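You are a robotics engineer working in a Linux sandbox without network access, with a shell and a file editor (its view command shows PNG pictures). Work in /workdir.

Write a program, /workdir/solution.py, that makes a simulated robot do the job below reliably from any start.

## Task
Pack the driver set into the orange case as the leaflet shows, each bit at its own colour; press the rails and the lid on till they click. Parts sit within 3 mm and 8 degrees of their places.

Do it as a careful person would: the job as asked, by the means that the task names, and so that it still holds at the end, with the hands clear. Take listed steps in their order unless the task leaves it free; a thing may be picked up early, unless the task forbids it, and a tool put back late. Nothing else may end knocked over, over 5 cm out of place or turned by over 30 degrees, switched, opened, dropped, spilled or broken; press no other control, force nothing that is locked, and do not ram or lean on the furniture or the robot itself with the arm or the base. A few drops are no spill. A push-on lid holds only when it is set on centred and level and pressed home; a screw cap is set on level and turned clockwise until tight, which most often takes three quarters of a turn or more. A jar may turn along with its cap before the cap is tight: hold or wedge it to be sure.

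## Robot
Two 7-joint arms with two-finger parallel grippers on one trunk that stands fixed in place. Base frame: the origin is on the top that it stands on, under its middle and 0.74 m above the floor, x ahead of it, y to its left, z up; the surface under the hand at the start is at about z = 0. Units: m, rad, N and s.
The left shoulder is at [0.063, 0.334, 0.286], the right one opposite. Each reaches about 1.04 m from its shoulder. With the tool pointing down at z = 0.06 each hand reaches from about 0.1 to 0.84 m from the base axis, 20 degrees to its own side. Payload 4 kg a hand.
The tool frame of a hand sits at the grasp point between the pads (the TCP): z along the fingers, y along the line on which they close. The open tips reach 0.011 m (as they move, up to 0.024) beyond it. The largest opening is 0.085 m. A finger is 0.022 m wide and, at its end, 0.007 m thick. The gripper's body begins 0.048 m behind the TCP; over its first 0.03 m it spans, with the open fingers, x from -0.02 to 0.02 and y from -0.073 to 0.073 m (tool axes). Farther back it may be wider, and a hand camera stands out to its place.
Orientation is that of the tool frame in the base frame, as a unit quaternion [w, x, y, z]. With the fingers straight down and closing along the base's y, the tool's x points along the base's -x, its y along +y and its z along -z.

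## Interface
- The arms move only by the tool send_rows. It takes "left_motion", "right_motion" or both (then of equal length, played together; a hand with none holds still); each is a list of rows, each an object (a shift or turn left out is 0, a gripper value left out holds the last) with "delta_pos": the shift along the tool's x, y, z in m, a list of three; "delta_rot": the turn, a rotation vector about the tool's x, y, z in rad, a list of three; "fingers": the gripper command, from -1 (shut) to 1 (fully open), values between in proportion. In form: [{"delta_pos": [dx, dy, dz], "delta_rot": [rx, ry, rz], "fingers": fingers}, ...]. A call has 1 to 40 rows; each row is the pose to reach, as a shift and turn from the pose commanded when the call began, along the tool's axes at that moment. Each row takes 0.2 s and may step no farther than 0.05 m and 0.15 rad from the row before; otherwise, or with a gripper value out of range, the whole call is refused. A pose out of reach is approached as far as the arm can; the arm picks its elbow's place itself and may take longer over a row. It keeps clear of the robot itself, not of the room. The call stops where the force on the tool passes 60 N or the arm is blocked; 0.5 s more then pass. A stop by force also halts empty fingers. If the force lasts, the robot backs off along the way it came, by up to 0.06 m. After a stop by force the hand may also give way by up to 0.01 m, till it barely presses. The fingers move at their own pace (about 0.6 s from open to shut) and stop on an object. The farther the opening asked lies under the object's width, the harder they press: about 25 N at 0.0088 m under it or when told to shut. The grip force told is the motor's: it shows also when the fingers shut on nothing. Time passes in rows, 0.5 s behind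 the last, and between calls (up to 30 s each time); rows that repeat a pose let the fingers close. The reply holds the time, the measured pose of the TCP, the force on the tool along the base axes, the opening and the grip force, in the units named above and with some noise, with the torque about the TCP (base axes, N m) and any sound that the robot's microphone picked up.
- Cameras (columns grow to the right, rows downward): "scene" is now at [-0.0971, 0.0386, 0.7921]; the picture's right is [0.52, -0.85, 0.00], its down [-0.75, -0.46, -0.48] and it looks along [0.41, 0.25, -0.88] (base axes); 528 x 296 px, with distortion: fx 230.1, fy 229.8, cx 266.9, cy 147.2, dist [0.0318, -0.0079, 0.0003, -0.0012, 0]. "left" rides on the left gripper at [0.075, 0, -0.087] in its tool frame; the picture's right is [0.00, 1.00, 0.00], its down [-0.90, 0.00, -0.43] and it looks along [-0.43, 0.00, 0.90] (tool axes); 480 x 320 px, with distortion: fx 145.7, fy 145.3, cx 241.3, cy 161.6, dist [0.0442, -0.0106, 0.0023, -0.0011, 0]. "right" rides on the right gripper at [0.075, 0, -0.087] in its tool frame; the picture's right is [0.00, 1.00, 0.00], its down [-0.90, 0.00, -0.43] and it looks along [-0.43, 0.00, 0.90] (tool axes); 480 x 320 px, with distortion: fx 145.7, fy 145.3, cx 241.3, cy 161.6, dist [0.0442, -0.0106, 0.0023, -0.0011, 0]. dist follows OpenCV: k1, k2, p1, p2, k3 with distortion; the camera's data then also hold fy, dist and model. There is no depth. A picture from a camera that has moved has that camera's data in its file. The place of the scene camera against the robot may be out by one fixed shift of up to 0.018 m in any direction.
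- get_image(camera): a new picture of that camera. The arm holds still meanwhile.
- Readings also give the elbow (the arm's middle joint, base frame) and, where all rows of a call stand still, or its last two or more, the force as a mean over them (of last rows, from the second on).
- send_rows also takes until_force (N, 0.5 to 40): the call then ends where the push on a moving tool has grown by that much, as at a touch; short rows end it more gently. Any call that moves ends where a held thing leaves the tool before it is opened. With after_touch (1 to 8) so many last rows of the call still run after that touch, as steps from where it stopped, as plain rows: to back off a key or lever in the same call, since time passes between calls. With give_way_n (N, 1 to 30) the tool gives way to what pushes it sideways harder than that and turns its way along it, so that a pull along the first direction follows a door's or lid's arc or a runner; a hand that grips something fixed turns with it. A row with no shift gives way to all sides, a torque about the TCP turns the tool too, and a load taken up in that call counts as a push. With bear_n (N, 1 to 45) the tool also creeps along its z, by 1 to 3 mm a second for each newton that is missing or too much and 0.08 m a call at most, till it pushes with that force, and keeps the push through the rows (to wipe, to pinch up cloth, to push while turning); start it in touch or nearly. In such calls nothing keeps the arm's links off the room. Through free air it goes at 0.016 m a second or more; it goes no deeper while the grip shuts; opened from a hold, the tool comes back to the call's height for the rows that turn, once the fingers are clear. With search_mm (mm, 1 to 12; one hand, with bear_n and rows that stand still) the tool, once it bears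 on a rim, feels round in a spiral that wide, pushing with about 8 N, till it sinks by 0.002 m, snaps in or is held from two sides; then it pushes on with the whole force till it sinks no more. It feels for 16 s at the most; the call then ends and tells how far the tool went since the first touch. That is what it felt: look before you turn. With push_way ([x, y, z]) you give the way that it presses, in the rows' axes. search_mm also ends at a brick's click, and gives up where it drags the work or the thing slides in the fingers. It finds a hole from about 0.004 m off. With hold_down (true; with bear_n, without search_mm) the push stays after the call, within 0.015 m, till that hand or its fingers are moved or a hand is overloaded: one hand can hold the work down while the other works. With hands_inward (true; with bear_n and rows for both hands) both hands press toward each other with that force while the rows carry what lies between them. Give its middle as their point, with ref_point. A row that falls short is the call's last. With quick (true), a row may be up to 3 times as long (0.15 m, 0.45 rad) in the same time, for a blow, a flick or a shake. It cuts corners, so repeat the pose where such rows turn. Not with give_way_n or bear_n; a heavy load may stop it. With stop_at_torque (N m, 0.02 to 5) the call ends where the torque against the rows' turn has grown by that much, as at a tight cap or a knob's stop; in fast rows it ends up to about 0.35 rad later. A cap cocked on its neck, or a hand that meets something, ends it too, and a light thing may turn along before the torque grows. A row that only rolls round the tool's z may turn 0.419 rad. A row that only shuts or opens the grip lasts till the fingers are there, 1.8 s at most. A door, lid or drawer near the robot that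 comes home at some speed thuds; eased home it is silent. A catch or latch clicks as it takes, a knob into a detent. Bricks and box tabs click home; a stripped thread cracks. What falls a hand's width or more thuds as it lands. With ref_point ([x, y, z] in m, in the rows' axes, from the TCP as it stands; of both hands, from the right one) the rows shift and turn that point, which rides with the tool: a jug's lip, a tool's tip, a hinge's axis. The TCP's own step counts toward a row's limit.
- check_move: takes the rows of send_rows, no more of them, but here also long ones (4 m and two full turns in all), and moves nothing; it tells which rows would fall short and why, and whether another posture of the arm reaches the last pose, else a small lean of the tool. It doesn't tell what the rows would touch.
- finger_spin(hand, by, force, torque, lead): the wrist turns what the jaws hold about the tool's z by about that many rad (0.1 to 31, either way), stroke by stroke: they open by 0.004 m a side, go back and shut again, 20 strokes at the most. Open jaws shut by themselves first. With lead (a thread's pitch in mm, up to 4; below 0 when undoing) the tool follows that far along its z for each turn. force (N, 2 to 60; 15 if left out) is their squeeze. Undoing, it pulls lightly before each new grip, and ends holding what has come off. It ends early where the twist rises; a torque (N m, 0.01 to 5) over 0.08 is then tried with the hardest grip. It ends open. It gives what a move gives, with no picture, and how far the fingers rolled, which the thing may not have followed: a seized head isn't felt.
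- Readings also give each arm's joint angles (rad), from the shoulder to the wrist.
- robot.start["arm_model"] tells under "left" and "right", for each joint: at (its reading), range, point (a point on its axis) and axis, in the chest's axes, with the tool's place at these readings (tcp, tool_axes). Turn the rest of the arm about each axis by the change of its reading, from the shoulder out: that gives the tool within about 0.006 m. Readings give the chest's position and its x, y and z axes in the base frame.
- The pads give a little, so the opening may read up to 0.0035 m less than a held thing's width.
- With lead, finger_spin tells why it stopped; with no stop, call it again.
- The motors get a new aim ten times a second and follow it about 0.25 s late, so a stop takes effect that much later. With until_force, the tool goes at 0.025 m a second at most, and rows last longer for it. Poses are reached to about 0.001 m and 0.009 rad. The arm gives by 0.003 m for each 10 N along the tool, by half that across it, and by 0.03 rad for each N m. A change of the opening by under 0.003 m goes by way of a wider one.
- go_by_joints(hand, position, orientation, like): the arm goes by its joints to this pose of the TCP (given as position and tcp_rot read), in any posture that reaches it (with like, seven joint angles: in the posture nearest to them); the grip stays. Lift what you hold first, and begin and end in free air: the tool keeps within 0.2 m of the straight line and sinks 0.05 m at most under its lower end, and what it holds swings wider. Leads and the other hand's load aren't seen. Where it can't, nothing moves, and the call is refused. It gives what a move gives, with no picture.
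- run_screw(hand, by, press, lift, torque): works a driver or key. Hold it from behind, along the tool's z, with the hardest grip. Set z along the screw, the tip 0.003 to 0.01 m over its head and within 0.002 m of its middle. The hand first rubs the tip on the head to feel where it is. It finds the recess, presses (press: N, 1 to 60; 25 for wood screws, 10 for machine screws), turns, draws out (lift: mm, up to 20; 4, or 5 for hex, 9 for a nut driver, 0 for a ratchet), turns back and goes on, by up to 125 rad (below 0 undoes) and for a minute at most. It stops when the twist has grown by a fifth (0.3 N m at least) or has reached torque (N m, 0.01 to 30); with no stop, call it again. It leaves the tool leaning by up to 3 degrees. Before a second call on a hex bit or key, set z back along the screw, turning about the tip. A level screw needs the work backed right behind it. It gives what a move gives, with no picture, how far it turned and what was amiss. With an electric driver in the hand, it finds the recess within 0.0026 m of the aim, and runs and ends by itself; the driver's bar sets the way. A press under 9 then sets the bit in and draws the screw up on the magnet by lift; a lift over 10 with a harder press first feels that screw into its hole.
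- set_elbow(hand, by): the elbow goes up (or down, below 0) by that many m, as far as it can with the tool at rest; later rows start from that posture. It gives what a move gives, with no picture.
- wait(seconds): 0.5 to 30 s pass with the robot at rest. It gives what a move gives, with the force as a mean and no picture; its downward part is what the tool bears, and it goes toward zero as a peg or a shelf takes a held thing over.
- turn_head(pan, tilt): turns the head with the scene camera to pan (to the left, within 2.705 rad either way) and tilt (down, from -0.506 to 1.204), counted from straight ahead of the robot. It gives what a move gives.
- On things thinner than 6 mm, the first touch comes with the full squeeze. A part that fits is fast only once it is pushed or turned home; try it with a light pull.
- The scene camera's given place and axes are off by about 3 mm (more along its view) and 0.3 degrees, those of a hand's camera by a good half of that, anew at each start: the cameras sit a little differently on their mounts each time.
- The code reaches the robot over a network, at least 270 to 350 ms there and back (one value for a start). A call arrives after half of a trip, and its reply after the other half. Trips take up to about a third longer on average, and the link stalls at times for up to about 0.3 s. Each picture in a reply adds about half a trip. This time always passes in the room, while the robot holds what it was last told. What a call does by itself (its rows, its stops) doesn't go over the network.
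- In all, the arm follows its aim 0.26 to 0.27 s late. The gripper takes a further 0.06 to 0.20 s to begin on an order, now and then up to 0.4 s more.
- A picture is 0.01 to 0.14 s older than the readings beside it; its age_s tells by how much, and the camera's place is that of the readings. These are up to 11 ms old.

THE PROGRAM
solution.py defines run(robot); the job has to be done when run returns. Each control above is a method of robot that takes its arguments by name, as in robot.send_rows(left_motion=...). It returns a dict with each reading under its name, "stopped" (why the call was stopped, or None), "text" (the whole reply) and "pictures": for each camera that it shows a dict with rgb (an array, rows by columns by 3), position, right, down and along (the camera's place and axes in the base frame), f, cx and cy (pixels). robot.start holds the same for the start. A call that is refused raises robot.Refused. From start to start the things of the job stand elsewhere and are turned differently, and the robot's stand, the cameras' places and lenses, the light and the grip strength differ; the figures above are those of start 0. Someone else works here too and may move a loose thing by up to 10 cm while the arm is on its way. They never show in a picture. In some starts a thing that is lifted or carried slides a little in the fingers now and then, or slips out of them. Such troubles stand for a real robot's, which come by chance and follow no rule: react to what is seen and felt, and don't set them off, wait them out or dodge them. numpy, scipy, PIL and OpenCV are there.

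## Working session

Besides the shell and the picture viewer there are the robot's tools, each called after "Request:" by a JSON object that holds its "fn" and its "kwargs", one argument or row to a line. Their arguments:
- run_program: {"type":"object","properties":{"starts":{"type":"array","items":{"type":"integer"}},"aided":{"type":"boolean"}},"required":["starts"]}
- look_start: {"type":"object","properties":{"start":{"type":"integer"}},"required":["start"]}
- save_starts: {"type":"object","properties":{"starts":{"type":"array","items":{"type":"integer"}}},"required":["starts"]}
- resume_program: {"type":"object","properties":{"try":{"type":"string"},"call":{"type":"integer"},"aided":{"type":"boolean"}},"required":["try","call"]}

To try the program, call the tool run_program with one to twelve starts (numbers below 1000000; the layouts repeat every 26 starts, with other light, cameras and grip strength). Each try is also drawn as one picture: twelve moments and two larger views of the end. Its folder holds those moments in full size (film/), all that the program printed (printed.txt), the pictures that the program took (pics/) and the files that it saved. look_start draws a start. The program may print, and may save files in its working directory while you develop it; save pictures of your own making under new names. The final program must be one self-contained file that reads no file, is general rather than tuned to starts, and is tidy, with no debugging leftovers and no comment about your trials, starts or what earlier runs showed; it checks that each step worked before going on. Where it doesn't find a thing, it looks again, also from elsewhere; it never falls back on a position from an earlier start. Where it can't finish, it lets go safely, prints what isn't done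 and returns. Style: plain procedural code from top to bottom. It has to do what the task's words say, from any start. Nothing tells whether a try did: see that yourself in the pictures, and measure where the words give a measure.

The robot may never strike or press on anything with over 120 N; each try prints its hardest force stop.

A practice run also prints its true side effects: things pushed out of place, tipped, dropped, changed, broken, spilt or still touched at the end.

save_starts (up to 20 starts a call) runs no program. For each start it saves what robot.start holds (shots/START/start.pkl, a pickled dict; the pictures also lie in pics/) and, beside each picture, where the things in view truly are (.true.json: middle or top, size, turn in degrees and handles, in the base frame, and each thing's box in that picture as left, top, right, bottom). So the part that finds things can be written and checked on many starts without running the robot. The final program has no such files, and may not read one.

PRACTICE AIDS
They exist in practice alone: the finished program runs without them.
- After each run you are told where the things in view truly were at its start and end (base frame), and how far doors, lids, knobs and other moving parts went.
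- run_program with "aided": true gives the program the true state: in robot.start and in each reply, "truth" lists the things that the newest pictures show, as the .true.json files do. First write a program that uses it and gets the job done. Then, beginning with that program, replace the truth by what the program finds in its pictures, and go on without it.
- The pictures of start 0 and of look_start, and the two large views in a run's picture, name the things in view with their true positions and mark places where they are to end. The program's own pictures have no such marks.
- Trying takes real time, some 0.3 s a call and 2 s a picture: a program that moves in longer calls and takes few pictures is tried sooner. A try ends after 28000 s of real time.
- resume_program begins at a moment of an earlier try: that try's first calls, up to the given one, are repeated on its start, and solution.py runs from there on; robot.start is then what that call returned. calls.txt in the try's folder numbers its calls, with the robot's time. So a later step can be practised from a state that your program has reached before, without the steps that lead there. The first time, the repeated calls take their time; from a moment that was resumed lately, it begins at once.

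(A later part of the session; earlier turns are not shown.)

```bash
cd /workdir; ls; wc -l src/*.py harness.py inject.py; cat src/s1_shapes.py
```

```text
cam.py
dev.py
ed.py
exp3.py
exp4.py
fell.py
harness.py
inject.py
lib0.py
lib1.py
lib2.py
mk23.py
mk26.py
pics
runs
seg.py
shots
sm.sh
solution.py
src
src_v15
start0
sum9.py
t1.py
t10.py
t11.py
t12.py
t13.py
t14.py
t15.py
t16.py
t17.py
t18.py
t19.py
t2.py
t20.py
t21.py
t22.py
t23.py
t24.py
t25.py
t27.py
t28.py
t29.py
t3.py
t30.py
t31.py
t32.py
t33.py
t34.py
t35.py
t4.py
t5.py
t6.py
t7.py
t8.py
t9.py
tmp
up.py
  127 src/s1_shapes.py
  308 src/s2_vision.py
  292 src/s3_motion.py
  433 src/s4_find.py
  128 src/s5_plan.py
  275 src/s6_job.py
   68 harness.py
   40 inject.py
 1671 total
"""Pack the driver set into the orange case and press the lid on."""
import functools
import itertools

import cv2
import numpy as np
from scipy.ndimage import percentile_filter
from scipy.optimize import least_squares, linear_sum_assignment
from scipy.spatial.transform import Rotation

# ---------------------------------------------------------------- the things
# A pose is (x, y, z of the foot, yaw). Shapes are given in mm, all else in m.

WOOD, FOAM, BLACK = (160, 135, 100), (78, 77, 73), (35, 33, 32)
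ORANGE, SHADE, STEEL = (205, 115, 58), (30, 14, 6), (160, 158, 150)
MIRRORED, GREY = (130, 110, 82), (128, 122, 112)  # steel that mirrors the bench, and the room
BIT_COLOURS = {
    "red": (160, 58, 45), "orange": (190, 105, 45), "yellow": (190, 160, 45),
    "green": (62, 115, 55), "blue": (55, 80, 135), "purple": (105, 65, 125),
    "white": (200, 195, 180), "pink": (195, 115, 130),
}
# socket: (width across the flats of its hole, outer diameter)
SOCKETS = {"socket 8": (8, 13), "socket 10": (10, 15), "socket 12": (12, 17.5),
           "socket 14": (14, 20), "socket 17": (17, 23)}
# rail: (length, its colours from the square end to the round one)
RAILS = {"long rail": (104, ("red", "orange", "yellow", "green", "blue")),
         "short rail": (64, ("purple", "white", "pink"))}
# In the leaflet's order: part -> (what takes it, x, y, z of its foot there, depth of the pocket)
PLACES = {
    "long rail": ("case", -36.5, 54, 10, 10), "short rail": ("case", 56, 54, 10, 10),
    "ratchet": ("case", 0, -19, 14, 6), "driver": ("case", -1, -52, 14, 6),
    "socket 8": ("case", -76, 16, 10, 10), "socket 10": ("case", -50, 16, 10, 10),
    "socket 12": ("case", -22, 16, 10, 10), "socket 14": ("case", 8, 16, 10, 10),
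    "socket 17": ("case", 41, 16, 10, 10), "extension": ("case", 74, 16, 10, 10),
    "red": ("long rail", -40, 0, 10, 12), "orange": ("long rail", -20, 0, 10, 12),
    "yellow": ("long rail", 0, 0, 10, 12), "green": ("long rail", 20, 0, 10, 12),
    "blue": ("long rail", 40, 0, 10, 12), "purple": ("short rail", -20, 0, 10, 12),
    "white": ("short rail", 0, 0, 10, 12), "pink": ("short rail", 20, 0, 10, 12),
    "lid": ("case", 0, 0, 10, 10),
}


def oblong(x0, x1, width, y=0):
    return np.array([(x0, y - width / 2), (x1, y - width / 2), (x1, y + width / 2), (x0, y + width / 2)])


def disc(x, diameter, y=0, sides=24):
    turn = np.arange(sides) * 2 * np.pi / sides
    return np.c_[x + diameter / 2 * np.cos(turn), y + diameter / 2 * np.sin(turn)]


def tongue(x0, x1, width, y=0):
    """An oblong whose end at x1 is bevelled."""
    return np.r_[oblong(x0, x1 - 0.25 * width, width, y), oblong(x0, x1, 0.45 * width, y)]


def prism(outline, *levels):
    return np.vstack([np.c_[outline, np.full(len(outline), z)] for z in levels]) / 1000


def rod(x0, x1, diameter, z, sides=16):
    return prism(disc(0, diameter, z, sides), x0, x1)[:, [2, 0, 1]]


def corners_of(solids):
    return np.vstack([solid[1] for solid in solids])


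def build_shapes():
    """Each thing as convex solids in painting order: (colour, corners[, a rim it is seen through])."""
    pockets = [(tongue(-89, 16.5, 21.5, 54), 10), (tongue(23.5, 89, 21.5, 54), 10), (disc(74, 12.5, 16), 10),
               (disc(-50, 27, -19), 14), (np.r_[oblong(-45, -40, 13.5, -19), tongue(50, 63.5, 17, -19)], 14),
               (oblong(-65, 21, 21.5, -52), 14), (oblong(0, 62, 9.5, -52), 14)]
    pockets += [(disc(PLACES[name][1], outer + 1.5, 16), 10) for name, (_, outer) in SOCKETS.items()]
    shapes = {"case": [((150, 70, 20), prism(oblong(-98, 98, 150), 0, 10)),
                       (ORANGE, prism(oblong(-98, 98, 150), 10)),
                       (BLACK, prism(oblong(-94.5, 94.5, 143), 10, 20)),
                       (FOAM, prism(oblong(-94.5, 94.5, 143), 20))]}
    shapes["case"] += [(SHADE, prism(outline, 20)) for outline, _ in pockets]
    shapes["case"] += [(ORANGE, prism(outline, floor), prism(outline, 20)) for outline, floor in pockets]
    for name, (length, colours) in RAILS.items():
        body = tongue(-length / 2, length / 2, 20)
        shapes[name] = [(BLACK, prism(body, 0, 22)), ((58, 55, 50), prism(body, 22))]
        for colour in colours:
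            shapes[name] += [(BIT_COLOURS[colour], prism(disc(PLACES[colour][1], 16.5), 22)),
                             (BLACK, prism(disc(PLACES[colour][1], 8.5), 22))]
    shapes["ratchet"] = [(STEEL, prism(oblong(-45, -9, 10.5), 10)), (STEEL, prism(disc(-50, 24.5), 13)),
                         ((175, 58, 46), prism(np.r_[oblong(-9, 0, 13.5), tongue(50, 62.5, 16)], 0, 13)),
                         (FOAM, prism(disc(-50, 17), 14)), (STEEL, prism(oblong(-53.3, -46.7, 6.6), 23))]
    shapes["driver"] = [(STEEL, rod(20, 62, 8, 11)),
                        ((45, 100, 90), np.r_[rod(-59, 17, 25, 11, 6), rod(-62, 20, 18, 11, 6)])]
    for name, (flats, outer) in SOCKETS.items():
        shapes[name] = [(MIRRORED, prism(disc(0, outer), 0, 27)), (STEEL, prism(disc(0, outer), 27)),
                        ((50, 46, 40), prism(disc(0, 1.06 * flats), 27))]
    shapes["extension"] = [(WOOD, prism(disc(0, 13), 0, 30)), (STEEL, prism(disc(0, 13), 30)),
                           (STEEL, prism(disc(0, 7.5), 30, 54))]
    for name, colour in BIT_COLOURS.items():
        shapes[name] = [(WOOD, prism(disc(0, 7), 0, 13)),
                        ([0.55 * value for value in colour], np.r_[prism(disc(0, 10.5), 13), prism(disc(0, 12), 30)]),
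                        (colour, prism(disc(0, 12), 30)),
                        (MIRRORED, np.r_[prism(disc(0, 6.5), 30, 36), prism(disc(0, 4), 50)])]
    shapes["block"] = [(WOOD, prism(oblong(-108, 108, 44), 0, 18))]
    shapes["lid"] = [((118, 110, 85), prism(oblong(-98, 98, 150), 0, 68)), ((55, 50, 38), prism(oblong(-98, 98, 150), 0)),
                     ((110, 99, 72), prism(oblong(-95, 95, 144), 0)), ((50, 48, 46), prism(oblong(-36, 36, 14), 68, 91))]
    return shapes


def build_lying_shapes():
    """The round parts as they look lying down, when their steel mirrors the room instead of the bench."""
    shapes = {"extension": [(GREY, prism(disc(0, 10.5), 0, 12)), (GREY, prism(disc(0, 13), 13, 30)),
                            (GREY, prism(disc(0, 7.5), 30, 54))]}
    for name, (flats, outer) in SOCKETS.items():
        ring = disc(0, outer, sides=12)
        band = [np.r_[prism(ring[[k - 1, k]], 11.2), prism(ring[[k, k - 1]], 12.8)] for k in range(12)]
        shapes[name] = [(GREY, prism(ring, 0, 27)), ((50, 46, 40), prism(disc(0, 1.06 * flats), 27))]
        shapes[name] += [((70, 85, 125), facet) for facet in band]
    for name, colour in BIT_COLOURS.items():
        shapes[name] = [(GREY, prism(disc(0, 7), 0, 13)), (GREY, np.r_[prism(disc(0, 6.5), 30, 36), prism(disc(0, 4), 50)]),
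                        (colour, prism(disc(0, 12), 13, 30))]
    return shapes


SHAPES, LYING_SHAPES = build_shapes(), build_lying_shapes()
LEAFLET_LEAN = 0.61
BENCH = np.array([(-0.02, -0.7), (0.76, 0.76)])  # corners of the part of the bench within reach
SURVEYED = np.array([(0.15, -0.45), (0.57, 0.65)])  # corners of the camera's places that show all of it
TALLEST = 0.145  # height to keep above where the bench has not been seen yet
```

```bash
cd /workdir; cat src/s2_vision.py
```

```text
# ---------------------------------------------------------------- geometry


def wrap(angle):
    return (angle + np.pi) % (2 * np.pi) - np.pi


def about_z(yaw):
    c, s = np.cos(yaw), np.sin(yaw)
    return np.array([[c, -s, 0], [s, c, 0], [0, 0, 1]])


def to_world(pose, points):
    return np.asarray(points) @ about_z(pose[3]).T + pose[:3]


def to_local(pose, points):
    return (np.asarray(points) - pose[:3]) @ about_z(pose[3])


def raster(low, high, level, cell):
    """Points of a level plane between two corners; columns run along x and rows along y."""
    x, y = np.meshgrid(np.arange(low[0], high[0], cell), np.arange(low[1], high[1], cell))
    return np.dstack([x, y, np.full_like(x, level)])


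# ---------------------------------------------------------------- pictures


def features(rgb):
    """Lightness, red against green and yellow against blue; each is zero on lit wood."""
    red, green, blue = np.moveaxis(np.float32(rgb) / np.float32(WOOD), -1, 0)
    root = np.sqrt((red + 2 * green + blue) / 4 + 0.1)
    return np.stack([root - np.float32(1.1 ** 0.5), (red - green) / root, ((red + green) / 2 - blue) / root], -1)


def make_view(picture, camera):
    """A picture with its camera's data, its colours balanced on the bench's wood."""
    rgb = np.float32(picture["rgb"]) + 2
    red, blue = np.log(rgb[..., 0] / rgb[..., 1]), np.log(rgb[..., 2] / rgb[..., 1])
    warm = (rgb[..., 1] > 60) & (rgb[..., 0] < 250) & (red - blue > 0.15) & (red < 0.4)
    counts, reds, blues = np.histogram2d(red[warm], blue[warm], 50, [[-0.1, 0.4], [-0.6, 0]])
    i, j = np.unravel_index(cv2.GaussianBlur(counts, (0, 0), 2).argmax(), counts.shape)
    wood = warm & (abs(red - reds[i] - 0.005) < 0.04) & (abs(blue - blues[j] - 0.006) < 0.08)
    if wood.any():
        rgb *= np.float32(WOOD) / np.median(rgb[wood], 0)
    return {"camera": camera, "rgb": rgb, "eye": np.array(picture["position"], float),
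            "axes": np.array([picture["right"], picture["down"], picture["along"]], float),
            "focal": np.array([picture["f"], picture.get("fy", picture["f"])]),
            "centre": np.array([picture["cx"], picture["cy"]]), "dist": picture.get("dist", np.zeros(5))}


def matte(view):
    """The view with the highlights on steel dimmed to plain grey."""
    return {**view, "rgb": view["rgb"] / np.maximum(view["rgb"].min(-1, keepdims=True) / GREY[2], 1)}


def remount(view, mount):
    """The view with its camera shifted (mount[:3]) and turned (mount[3:]) along its own axes."""
    turn = Rotation.from_rotvec(mount[3:]).as_matrix()
    return {**view, "eye": view["eye"] + mount[:3] @ view["axes"], "axes": turn.T @ view["axes"]}


def project(view, points):
    """Pixels of points, and whether the picture shows them."""
    ahead = (points - view["eye"]) @ view["axes"].T
    depth = np.maximum(ahead[..., 2], 1e-3)
    x, y = np.clip(ahead[..., 0] / depth, -1.8, 1.8), np.clip(ahead[..., 1] / depth, -1.3, 1.3)
    k1, k2, p1, p2, k3 = view["dist"]
    r = x * x + y * y
    gain = 1 + r * (k1 + r * (k2 + r * k3))
    pixels = np.stack([x * gain + 2 * p1 * x * y + p2 * (r + 2 * x * x),
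                       y * gain + p1 * (r + 2 * y * y) + 2 * p2 * x * y], -1) * view["focal"] + view["centre"]
    rows, columns = view["rgb"].shape[:2]
    shown = ((pixels > 1) & (pixels < (columns - 2, rows - 2))).all(-1)
    if "range" in view:
        shown &= depth < view["range"][np.int32((y + 1.31) * 50), np.int32((x + 1.81) * 50)]
    return np.float32(pixels), shown


def sample(view, points):
    pixels, shown = project(view, points)
    return np.maximum(cv2.remap(view["rgb"], pixels, None, cv2.INTER_CUBIC), 0), shown


def cast(points, eye, level):
    """Where points appear on a level plane when seen from the eye."""
    return (eye + (points - eye) * ((level - eye[2]) / (points[:, 2] - eye[2]))[:, None])[:, :2]


def faces_away(corners, eye):
    """Whether a solid is a flat face, with its corners anticlockwise, that shows its back to the eye."""
    normal = np.cross(corners[1] - corners[0], corners[2] - corners[0])
    return abs((corners - corners[0]) @ normal).max() < 1e-15 and (eye - corners[0]) @ normal < 0


def paint(solids, eye, plane, ground=WOOD):
    """How solids look from the eye, drawn on a raster of their own frame."""
    cell = plane[0, 1, 0] - plane[0, 0, 0]
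    canvas = np.full((3 * plane.shape[0], 3 * plane.shape[1], 3), ground, np.uint8)
    for colour, *corners in solids:
        if faces_away(corners[0], eye):
            continue
        hulls = [cv2.convexHull(np.float32((cast(c, eye, plane[0, 0, 2]) - plane[0, 0, :2]) * 3 / cell + 1))
                 for c in corners]
        hull = hulls[0] if len(hulls) == 1 else cv2.intersectConvexConvex(*hulls)[1]
        if hull is not None and (abs(hull) < 1e5).all():
            cv2.fillPoly(canvas, [np.int32(np.round(hull))], colour)
    return cv2.resize(np.float32(canvas), plane.shape[1::-1], interpolation=cv2.INTER_AREA)


def match_edges(view, solids, pose, reach, ground=WOOD):
    """Slide the painted thing's edges across the picture's, up to `reach` pixels to each side.

    Gives for each edge point its place and normal, the ray along which it was found and how alike it looked.
    """
    eye = to_local(pose, view["eye"])
    corners = corners_of(solids)
    level = corners[:, 2].mean()
    cell = np.linalg.norm(eye - (0, 0, level)) / view["focal"][0] / 3
    outline = cast(corners, eye, level)
    half, slide = 6, int(3 * reach)
    plane = raster(outline.min(0) - 12 * cell, outline.max(0) + 12 * cell, level, cell)
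    drawing = paint(solids, eye, plane, ground)
    rows, columns = np.nonzero(cv2.Canny(np.uint8(drawing), 30, 60))
    rows, columns = rows[::1 + len(rows) // 900], columns[::1 + len(rows) // 900]
    sharp = cv2.GaussianBlur(drawing, (0, 0), 1.2)
    gx, gy = (cv2.Sobel(sharp, -1, *order)[rows, columns] for order in ((1, 0), (0, 1)))
    angle = np.arctan2(2 * (gx * gy).sum(1), (gx * gx - gy * gy).sum(1)) / 2
    normals = np.c_[np.cos(angle), np.sin(angle), 0 * angle]
    points = plane[rows, columns]
    lines = points[:, None] + normals[:, None] * cell * np.arange(-half - slide, half + slide + 1)[:, None]
    cells = np.float32((lines[:, slide:-slide, :2] - plane[0, 0, :2]) / cell)
    expected = np.diff(features(cv2.remap(cv2.GaussianBlur(drawing, (0, 0), 1.8), cells, None, cv2.INTER_LINEAR)), axis=1)
    colours, shown = sample(view, to_world(pose, lines))
    seen = np.lib.stride_tricks.sliding_window_view(np.diff(features(colours), axis=1), 2 * half, axis=1)
    power = (expected ** 2).sum((1, 2))[:, None] + 1e-9
    alike = np.einsum("nkc,nsck->ns", expected, seen) / np.sqrt(power * ((seen ** 2).sum((2, 3)) + 0.1 * power))
    shifts = np.arange(-slide, slide + 1)
    best = (alike * (1 - 0.3 * (shifts / slide) ** 2))[:, 1:-1].argmax(1) + 1
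    before, peak, after = (alike[np.arange(len(best)), best + k] for k in (-1, 0, 1))
    shift = shifts[best] + np.clip((after - before) / np.maximum(4 * peak - 2 * before - 2 * after, 1e-6), -1, 1)
    rays = (to_world(pose, points + normals * cell * shift[:, None]) - view["eye"]) @ view["axes"].T
    keep = shown.all(1)
    return {"points": points[keep], "normals": normals[keep], "rays": rays[keep], "pixel": 3 * cell,
            "weights": np.clip(2 * peak[keep] - 0.8, 0, 1), "alike": alike[keep, slide], "share": keep.mean()}


def edge_errors(view, edges, pose):
    """Weighted distances, in pixels, of matched edges from where the pose puts them."""
    eye = to_local(pose, view["eye"])
    rays = edges["rays"] @ view["axes"] @ about_z(pose[3])
    found = eye + rays * ((edges["points"][:, 2] - eye[2]) / rays[:, 2])[:, None]
    return edges["weights"] * ((found - edges["points"]) * edges["normals"]).sum(1) / edges["pixel"]


def fit(views, solids, pose, free=(0, 1, 3), ground=WOOD, reaches=(4, 2, 1)):
    """Refine the free entries of a pose on the views; also tell how well the thing matches there (up to 1)."""
    pose = np.array(pose, float)
    steps = np.diag([0.001, 0.001, 0.001, 0.02])[list(free)]
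    for reach in reaches:
        matches = [match_edges(view, solids, pose, reach, ground) for view in views]

        def errors(change):
            return np.concatenate([edge_errors(view, edges, pose + change @ steps)
                                   for view, edges in zip(views, matches)] + [0.1 * change])

        pose = pose + least_squares(errors, np.zeros(len(free)), loss="soft_l1", f_scale=0.3, ftol=1e-4).x @ steps
    alike = np.concatenate([edges["alike"] for edges in matches])
    return pose, alike.mean() if max(edges["share"] for edges in matches) > 0.2 else 0.0


def fit_mount(views, solids, pose):
    """The error of a hand camera's mount that makes its views of one thing agree."""
    steps = np.array([0.001, 0.001, 0.0005, 0.02] + [0.002] * 3 + [0.003] * 3)
    values = np.r_[pose, np.zeros(6)]
    prior = np.array([0, 0, 10, 0, 1, 1, 1, 1, 1, 1])
    for reach in (5, 2, 1):
        matches = [match_edges(remount(view, values[4:]), solids, values[:4], reach) for view in views]

        def errors(scaled):
            trial = scaled * steps
            return np.concatenate([edge_errors(remount(view, trial[4:]), edges, trial[:4])
                                   for view, edges in zip(views, matches)] + [prior * scaled])

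        values = least_squares(errors, values / steps, loss="soft_l1", f_scale=0.3).x * steps
    return values[4:], values[:4]


def preference(view, pose, corners, first, second):
    """By how much the view, round these corners, is more like the first solids than the second; 0 if out of sight."""
    eye, level = to_local(pose, view["eye"]), corners[:, 2].mean()
    outline = cast(corners, eye, level)
    plane = raster(outline.min(0) - 0.004, outline.max(0) + 0.004, level, 0.001)
    colours, shown = sample(view, to_world(pose, plane))
    images = features([colours] + [cv2.GaussianBlur(paint(solids, eye, plane), (0, 0), 1) for solids in (first, second)])
    weights = cv2.GaussianBlur(np.float32(np.linalg.norm(images[1] - images[2], axis=-1) > 0.05), (0, 0), 1.5)
    if weights[shown].sum() <= weights.sum() / 2:
        return 0.0
    values = images[:, shown] - np.average(images[:, shown], 1, weights[shown])[:, None]
    alike = np.corrcoef((values * np.sqrt(weights[shown, None])).reshape(3, -1))[0]
    return alike[1] - alike[2]


def mosaic(views, plane):
    """The plane's colours, each taken from the views that see it most steeply, and where any does."""
    total, weights = np.float32(WOOD) * 1e-6, 1e-6
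    for view in views:
        colours, shown = sample(view, plane)
        offset = view["eye"] - plane
        steep = offset[..., 2] / np.linalg.norm(offset, axis=-1)
        weight = cv2.blur(np.float32(cv2.erode(np.uint8(shown), np.ones((9, 9)))), (9, 9)) * steep ** 16
        total, weights = total + colours * weight[..., None], weights + weight[..., None]
    return np.float32(total / weights), weights[..., 0] > 1e-4


def detail(rgb, width):
    values = features(rgb)
    return values - cv2.GaussianBlur(values, (0, 0), width)


def likeness_map(views, solids, plane, yaws, ground=WOOD):
    """How much each place of the plane looks like the thing from above, and at which of the yaws."""
    cell = plane[0, 1, 0] - plane[0, 0, 0]
    eye = np.array([0, 0, np.median([view["eye"][2] for view in views])])
    size = np.linalg.norm(cast(corners_of(solids), eye, plane[0, 0, 2]), axis=1).max()
    half = int(size / cell) + 5
    patch = raster([-half * cell] * 2, [(half + 0.5) * cell] * 2, plane[0, 0, 2], cell)
    colours, known = mosaic(views, plane)
    image = cv2.copyMakeBorder(detail(colours, 4), *[half] * 4, cv2.BORDER_CONSTANT)
    energy = (image ** 2).sum(-1)
    maps = []
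    for yaw in yaws:
        turned = [(colour, *[c @ about_z(yaw).T for c in corners]) for colour, *corners in solids]
        template = detail(cv2.GaussianBlur(paint(turned, eye, patch, ground), (0, 0), 0.8), 4)
        power = (template ** 2).sum(-1)
        support = cv2.dilate(np.float32(power > 0.004 * power.max()), np.ones((3, 3)))
        maps.append(cv2.matchTemplate(image, template, cv2.TM_CCORR) / np.sqrt(
            power.sum() * (cv2.matchTemplate(energy, support, cv2.TM_CCORR) + 0.2 * power.sum())))
    return np.max(maps, 0) * known, np.array(yaws)[np.argmax(maps, 0)]


def oddity_map(views, plane, levels):
    """How surely something small stands at each place: at these levels it differs from its surroundings in all views."""
    total, weights = 0, 0.15
    for view in views:
        rgb = np.uint8(np.clip(0.8 * cv2.GaussianBlur(view["rgb"], (0, 0), 0.8), 0, 255))
        odd = np.linalg.norm((features(rgb) - features(cv2.medianBlur(rgb, 19))) * (0.5, 1, 1), axis=-1)
        odd = np.float32(cv2.GaussianBlur(odd, (0, 0), 0.8))
        values, shown = zip(*[sample({**view, "rgb": odd}, plane + level * UP) for level in levels])
        weight = np.all(shown, 0) * (view["eye"][2] / np.linalg.norm(view["eye"] - plane, axis=-1)) ** 5
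        total, weights = total + weight * np.log(np.mean(values, 0) / 0.01 + 0.3), weights + weight
    values = cv2.GaussianBlur(np.float32(total / weights), (0, 0), 1)
    ring = cv2.circle(np.zeros((21, 21), np.uint8), (10, 10), 10, 1)
    return values - percentile_filter(values, 85, footprint=ring) / 2


def border_contrast(views, poses, inside, outside, channel):
    """For each pose, how much brighter one colour channel is at the inside points than at the outside ones."""
    turns = np.array([about_z(yaw) for yaw in poses[:, 3]])
    total, count = 0, 0.2 * len(inside)
    for view in views:
        (bright, shown), (dim, also) = (sample(view, poses[:, None, :3] + points @ turns.transpose(0, 2, 1))
                                        for points in (inside, outside))
        step = np.log((bright[..., channel] + 10) / (dim[..., channel] + 10))
        total = total + (np.clip(step, -0.1, 0.25) * (shown & also)).sum(1)
        count = count + (shown & also).sum(1)
    return total / count / 0.25


def pose_grid(xs, ys, yaws):
    return np.array(list(itertools.product(xs, ys, [0], yaws)))


def leaflet_contrast(views, poses, width):
    """How well a leaning white sheet shows at each pose: the middle of its front edge, x pointing to its back."""
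    def border(inset):
        along, up = np.linspace(-0.2, 0.2, 14), np.linspace(0.02, 0.3, 10)
        spots = [(y, inset) for y in along] + [(y, 0.32 - inset) for y in along]
        spots += [(side * (0.21 - inset), s) for s in up for side in (-1, 1)]
        return np.array([(s * np.sin(LEAFLET_LEAN), y, s * np.cos(LEAFLET_LEAN)) for y, s in spots])

    return border_contrast(views, poses, border(width), border(-width), 2)


def refine_leaflet(views, pose):
    for width in (0.012, 0.004, 0.004):
        near = pose + width * pose_grid(*[np.linspace(-5, 5, 15)] * 2, np.linspace(-10, 10, 9))
        pose = near[leaflet_contrast(views, near, width).argmax()]
    return pose


def find_leaflets(views):
    poses = pose_grid(np.arange(0.3, 0.8, 0.015), np.arange(-1, 1, 0.015), np.linspace(-0.24, 0.24, 7))
    scores = leaflet_contrast(views, poses, 0.015)
    leaflets = []
    while scores.max() > 0.45:
        leaflets.append(refine_leaflet(views, poses[scores.argmax()]))
        scores[abs(poses[:, 1] - leaflets[-1][1]) < 0.4] = 0
    return leaflets


def find_wall(views, nearest):
    """Pose of the foot of the wall behind the bench, no nearer than given."""
    line = np.c_[np.zeros(60), np.linspace(-0.9, 0.9, 60), np.zeros(60)]
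    poses = pose_grid(np.arange(nearest, nearest + 0.2, 0.004), [0], np.linspace(-0.2, 0.2, 41))
    return poses[border_contrast(views, poses, line - (0.008, 0, 0), line + (0.008, 0, 0), 0).argmax()]
```

```bash
cd /workdir; cat src/s3_motion.py
```

```text
# ---------------------------------------------------------------- the arms and the room

SHOULDERS = {"left": np.array([0.06, 0.33, 0.286]), "right": np.array([0.06, -0.33, 0.286])}
UPPER_ARM, FOREARM, WRIST_TO_TCP = 0.4208, 0.3143, 0.3095
TCP_TO_TIP = 0.024
LOOKING_GAP = 0.03  # the fingers' opening for views that are compared with each other
CAMERA_IN_TOOL = np.array([0.075, 0, -0.087])
CAMERA_AXES = np.array([(0, 1, 0), (-0.9026, 0, -0.4305), (-0.4305, 0, 0.9026)])  # right, down, along
UP = np.array([0, 0, 1.0])

# What is known during a run: the robot, its last readings, the poses of the things, and so on.
known = {}


def tool_axes(yaw, pitch=0.0):
    """Fingers down, the hand's camera looking along yaw; pitch swings the fingertips that way."""
    c, s = np.cos(pitch), np.sin(pitch)
    return about_z(yaw) @ np.array([[-c, 0, s], [0, 1, 0], [-s, 0, -c]])


def joints_for(hand, position, axes):
    """The joint angles of the elbow-up posture at a tool pose, or None if it is out of reach."""
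    wrist = position - WRIST_TO_TCP * axes[:, 2] - SHOULDERS[hand]
    span = np.linalg.norm(wrist)
    if not 0.25 < span < 0.728 or np.hypot(*wrist[:2]) < 0.12:
        return None
    azimuth = np.arctan2(wrist[1], wrist[0])
    elbow = np.arccos((span ** 2 - UPPER_ARM ** 2 - FOREARM ** 2) / (2 * UPPER_ARM * FOREARM))
    shoulder = np.arccos(wrist[2] / span) - np.arctan2(FOREARM * np.sin(elbow), UPPER_ARM + FOREARM * np.cos(elbow))
    c, s = np.cos(shoulder + elbow), np.sin(shoulder + elbow)
    rest = np.array([[c, 0, -s], [0, 1, 0], [s, 0, c]]) @ about_z(-azimuth) @ axes * (-1, -1, 1)
    side = np.sign(SHOULDERS[hand][1])
    joints = np.array([-side * azimuth, shoulder, 0, elbow, side * np.arctan2(rest[1, 2], rest[0, 2]),
                       np.arccos(np.clip(rest[2, 2], -1, 1)), side * np.arctan2(rest[2, 1], -rest[2, 0])])
    return joints if (abs(joints) < (2.3, 2.1, 1, 2.52, 2.0, 2.0, 2.92)).all() else None


def arm_at(hand, joints):
    """The tool's position and axes, and the places of the seven joints, at these joint angles."""
    model = known["robot"].start["arm_model"][hand]
    turn, shift, places = np.eye(3), np.array(known["readings"]["chest position"]), []
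    for axis, point, angle in zip(np.array(model["axis"]), np.array(model["point"]), joints - model["at"]):
        places.append(turn @ point + shift)
        step = cv2.Rodrigues(axis * angle)[0]
        shift, turn = shift + turn @ (point - step @ point), turn @ step
    return turn @ model["tcp"] + shift, turn @ np.transpose(model["tool_axes"]), np.array(places)


def hand_balls(opening):
    """The hand as balls (x, y, z, radius) in the tool frame."""
    pad = opening / 2
    side = np.array([(0.0075, pad + 0.0035, 0.0205, 0.0035), (-0.0075, pad + 0.0035, 0.0205, 0.0035),
                     (0.005, pad + 0.006, 0.008, 0.006), (-0.005, pad + 0.006, 0.008, 0.006),
                     (0, pad + 0.011, -0.012, 0.015), (0, 0.6 * pad + 0.028, -0.035, 0.018),
                     (0, 0.2 * pad + 0.046, -0.06, 0.021), (0, 0.02, -0.07, 0.023), (0.06, 0.026, -0.152, 0.028)])
    middle = [(0, 0, -0.115, 0.045), (-0.035, 0, -0.1, 0.023), (0.08, 0, -0.1, 0.024), (0.05, 0, -0.11, 0.025),
              (0, 0, -0.18, 0.048), (0, 0, -0.24, 0.048), (0, 0, -0.31, 0.055)]
    return np.vstack([side, side * (1, -1, 1, 1), middle])


def box_around(pose, corners):
    """A box as (centre, axes, half sizes, rounding) round corners given in the pose's frame."""
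    low, high = corners.min(0), corners.max(0)
    return to_world(pose, (low + high) / 2), about_z(pose[3]), (high - low) / 2, 0.0


def robot_boxes():
    """The arms' columns and the camera mast."""
    boxes = [((0, 0, 0.01), np.eye(3), (0.03, 0.03, 0), 0.025), ((-0.01, 0, 0.07), np.eye(3), (0.06, 0.02, 0.05), 0.012),
             ((-0.07, 0, 0.45), np.eye(3), (0.05, 0, 0.35), 0.03)]
    for x, y, z in SHOULDERS.values():
        boxes += [((x, y, z / 2), np.eye(3), (0, 0, z / 2), 0.05), ((x, y, z), np.eye(3), (0, 0, 0.05), 0.072)]
    return boxes


def room_boxes(leaflets, wall):
    boxes = [box_around(wall, np.array([(0, -2, -1), (1, 2, 2)]))]
    for pose in leaflets:
        lean = about_z(pose[3]) @ Rotation.from_euler("y", LEAFLET_LEAN).as_matrix()
        boxes += [(pose[:3] + lean @ (0.08, 0, 0.16), lean, (0.08, 0.21, 0.162), 0.004)]
    return boxes


def thing_boxes(*but):
    """Boxes round the things of the job, except the named ones."""
    boxes = []
    for name, pose in known["poses"].items():
        if name not in but:
            pieces = [[solid] for solid in shape_of(name)] if name in ("lid", "extension") else [shape_of(name)]
            boxes += [box_around(pose, corners_of(piece)) for piece in pieces]
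    return boxes


def stacked(boxes):
    return [np.array(column, float) for column in zip(*boxes)]


def obstacles(*but):
    return stacked(known["fixed"] + known["clutter"] + thing_boxes(*but))


def distances(boxes, points):
    """How far each point is from the nearest box."""
    centres, axes, halves, roundings = boxes
    out = abs(np.einsum("pbi,bij->pbj", points[:, None] - centres, axes)) - halves
    return (np.linalg.norm(np.maximum(out, 0), axis=2) + np.minimum(out.max(2), 0) - roundings).min(1)


def clearance(boxes, position, axes, balls):
    """The least room round the hand; the fingers themselves may come right down to the bench."""
    centres = position + balls[:, :3] @ axes.T
    over_bench = (centres[:, 2] - balls[:, 3])[balls[:, 3] > 0.016]
    return min((distances(boxes, centres) - balls[:, 3]).min(), over_bench.min())


# ---------------------------------------------------------------- moving


def note(reply):
    """Keep the readings, and count the catches that have clicked home and not sprung open again."""
    known["readings"].update(reply)
    for line in reply["text"].splitlines():
        if line.startswith("heard"):
            known["clicks"] += line.count("snap") - line.count("pop")
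    return reply


def reading(hand, what):
    return np.array(known["readings"][f"{hand}_{what}"], float)


def tool_pose(hand):
    return reading(hand, "position"), Rotation.from_quat(np.roll(reading(hand, "tcp_rot"), -1)).as_matrix()


def glide(hand, position=None, axes=None, opening=None, step=0.02, hold=0, **options):
    """Move the tool along a straight line, set the fingers' opening, and stay for `hold` more rows."""
    start, frame = known["aims"][hand]
    position, axes = start if position is None else position, frame if axes is None else axes
    way, turn = position - start, Rotation.from_matrix(frame.T @ axes).as_rotvec()
    count = min(40, 1 + int(max(np.linalg.norm(way) / step, np.linalg.norm(turn) / 0.1)))
    shares = np.minimum(np.arange(1, count + hold + 1) / count, 1)
    rows = [{"delta_pos": list(way @ frame * share), "delta_rot": list(turn * share)} for share in shares]
    if opening is not None:
        rows[0]["fingers"] = float(np.clip(opening / 0.0425 - 1, -1, 1))
    stopped = note(known["robot"].send_rows(**{f"{hand}_motion": rows}, **options))["stopped"]
    if stopped and "row's line" not in stopped:
        position, axes = tool_pose(hand)
    elif stopped:
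        position = start + way * ((reading(hand, "position") - start) @ way) / (way @ way + 1e-12)
    elif "bear_n" in options:
        position = reading(hand, "position")
    known["aims"][hand] = position, axes
    return not stopped


def swing(hand, position, axes, joints):
    """Move by the joints, in pieces whose arcs keep near the straight line; tells whether the tool got there."""
    robot, halfway = known["robot"], (reading(hand, "joint angles") + joints) / 2
    start, middle = reading(hand, "position"), arm_at(hand, halfway)[:2]
    if np.linalg.norm(middle[0] - (start + position) / 2) > 0.12 or middle[0][2] < min(start[2], position[2]) - 0.025:
        return swing(hand, *middle, halfway) and swing(hand, position, axes, joints)
    try:
        reply = note(robot.go_by_joints(hand=hand, position=list(position), like=list(joints),
                                        orientation=list(np.roll(Rotation.from_matrix(axes).as_quat(), 1))))
    except robot.Refused:
        return False
    known["aims"][hand] = tool_pose(hand) if reply["stopped"] else (position, axes)
    return not reply["stopped"]


def forearm_room(hand, joints, boxes):
    places = arm_at(hand, joints)[2]
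    return distances(boxes, np.linspace(places[3], places[5], 6)).min() - 0.055


def swing_is_clear(hand, start, end, boxes, balls, ends):
    """Whether hand and forearm keep their distance between two postures; near the ends of the way less will do."""
    for share in np.linspace(0, 1, 4 + int(abs(end - start)[:6].max() / 0.03 + abs(end - start)[6] / 0.15))[1:]:
        joints = start + share * (end - start)
        position, axes, _ = arm_at(hand, joints)
        wanted = np.min([rooms - 0.004 + 0.1 * np.linalg.norm(position - point) for point, rooms in ends], 0)
        rooms = clearance(boxes, position, axes, balls), forearm_room(hand, joints, boxes)
        if (rooms < np.minimum(wanted, 0.02)).any():
            return False
    return True


def raised(hand, position, axes, by):
    """A tool pose higher up, drawn toward the shoulder where the arm would not reach it."""
    wrist = position + by * UP - WRIST_TO_TCP * axes[:, 2] - SHOULDERS[hand]
    spare = 1 - np.sqrt(max(0.72 ** 2 - wrist[2] ** 2, 0)) / np.hypot(*wrist[:2])
    return position + by * UP - max(spare, 0) * wrist * (1, 1, 0), axes


def park(hand):
    side = np.sign(SHOULDERS[hand][1])
    position = np.array([0.06, 0.68 * side, 0.32])
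    return np.linalg.norm(reading(hand, "position") - position) < 0.02 or route(hand, position, tool_axes(-side * np.pi / 2))


def route(hand, position, axes):
    """Take the hand, and what it holds, to a pose by the lowest way that has room."""
    boxes = obstacles(known["held"])
    balls = np.vstack([hand_balls(reading(hand, "gripper_width")), known["load"]])
    here, start, end = tool_pose(hand), reading(hand, "joint angles"), joints_for(hand, position, axes)
    ends = [(pose[0], np.array([clearance(boxes, *pose, balls), forearm_room(hand, joints, boxes)]))
            for pose, joints in ((here, start), ((position, axes), end))]
    ways = [[]]
    for by in (0.04, 0.08, 0.14, 0.22, 0.3):
        first, last = raised(hand, *here, by), raised(hand, position, axes, by)
        ways += [[first], [last], [first, last]]
        for yaw in (2.0, np.pi, -2.0):
            middle = SHOULDERS[hand] * (1, 0.6, 0) + (0.26, 0, 0.14 + by), tool_axes(yaw)
            ways += [[middle], [first, middle, last]]
    for way in ways:
        stops = way + [(position, axes)]
        postures = [start] + [joints_for(hand, *stop) for stop in stops]
        if all(posture is not None for posture in postures) and all(
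                swing_is_clear(hand, a, b, boxes, balls, ends) for a, b in zip(postures, postures[1:])):
            return all(swing(hand, *stop, posture) for stop, posture in zip(stops, postures[1:]))
    return False


def travel(hand, position, axes):
    """Like route, after the other arm has got out of the way."""
    known["hand"] = hand
    return park("left" if hand == "right" else "right") and route(hand, position, axes)


def effort(hand, joints):
    """A small cost for changing hands and for turning the joints far."""
    return 0.4 * (hand != known["hand"]) + 0.05 * abs(joints - reading(hand, "joint angles")).max()


# ---------------------------------------------------------------- looking


def clear_range(view, gap):
    """How deep a hand camera sees in each direction, past its fingers and up to the fixed things."""
    rays = raster((-1.8, -1.3), (1.81, 1.31), 1, 0.02)
    x, y = abs(rays[..., 0]), rays[..., 1]
    depth = np.where((y < 0.06 + 0.5 * np.maximum(x - 0.6, 0)) | ((y < 0.3) & (x < (gap / 2 - 0.003) / 0.135)), 9.0, 0)
    for centre, axes, half, rounding in known["fixed"]:
        start, way = (view["eye"] - centre) @ axes, rays @ view["axes"] @ axes + 1e-12
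        faces = [(side * np.add(half, 0.9 * rounding) - start) / way for side in (-1, 1)]
        enters, leaves = np.minimum(*faces).max(-1), np.maximum(*faces).min(-1)
        depth = np.where((0 < enters) & (enters < leaves), np.minimum(depth, enters + 0.025), depth)
    return depth


def snap(camera):
    """A new view. A hand camera's reported place is first brought in line with the hand's own readings."""
    picture = known["robot"].get_image(camera=camera)["pictures"][camera]
    view = make_view(picture, camera)
    if camera == "scene":
        return view
    position, axes = tool_pose(camera)
    known["biases"][camera].append(np.r_[position + axes @ CAMERA_IN_TOOL - view["eye"],
                                         Rotation.from_matrix(axes @ CAMERA_AXES.T @ view["axes"]).as_rotvec()])
    bias = np.median(known["biases"][camera], 0)
    view.update(eye=view["eye"] + bias[:3], axes=Rotation.from_rotvec(bias[3:]).apply(view["axes"]))
    view["range"] = clear_range(view, 0 if known["held"] else reading(camera, "gripper_width"))
    view["tool"] = known["aims"][camera]
    return remount(view, known["mounts"][camera])


def look_at(point, distance, hand=None, yaw=None, slant=0.08):
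    """A hand camera's view of a point from as steeply above as there is room for; hand and yaw are wishes."""
    boxes, screens = obstacles(known["held"]), stacked(known["fixed"] + thing_boxes(known["held"]))
    options = []
    for arm, turn, pitch, tip, aside in itertools.product(
            [known["hand"]] if known["held"] else SHOULDERS, np.arange(-5, 7) * np.pi / 6,
            (0, -0.3, 0.3, -0.6, 0.6), (slant, 0.3), (0, -0.3, 0.3)):
        axes = tool_axes(turn + (yaw or 0), pitch)
        sight = axes @ (-tip, aside, 1) / np.linalg.norm((tip, aside, 1))
        position = point - distance * sight - axes @ CAMERA_IN_TOOL
        position = position - sight * max(0.105 - position[2], 0) / -sight[2]
        joints = joints_for(arm, position, axes)
        if joints is not None:
            cost = 2.5 * np.arccos(-sight[2]) + 2 * abs(pitch) + effort(arm, joints)
            cost += (hand not in (None, arm)) * 3 + (yaw is not None) * 0.9 * abs(turn)
            options.append((cost, arm, position, axes, sight))
    for _, arm, position, axes, sight in sorted(options, key=lambda option: option[0]):
        balls = np.vstack([hand_balls(reading(arm, "gripper_width")), known["load"]])
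        line_of_sight = point - np.linspace(0.08, distance, 8)[:, None] * sight
        if clearance(boxes, position, axes, balls) > 0.015 and distances(screens, line_of_sight).min() > 0.01:
            if travel(arm, position, axes):
                return snap(arm)
    return None
```

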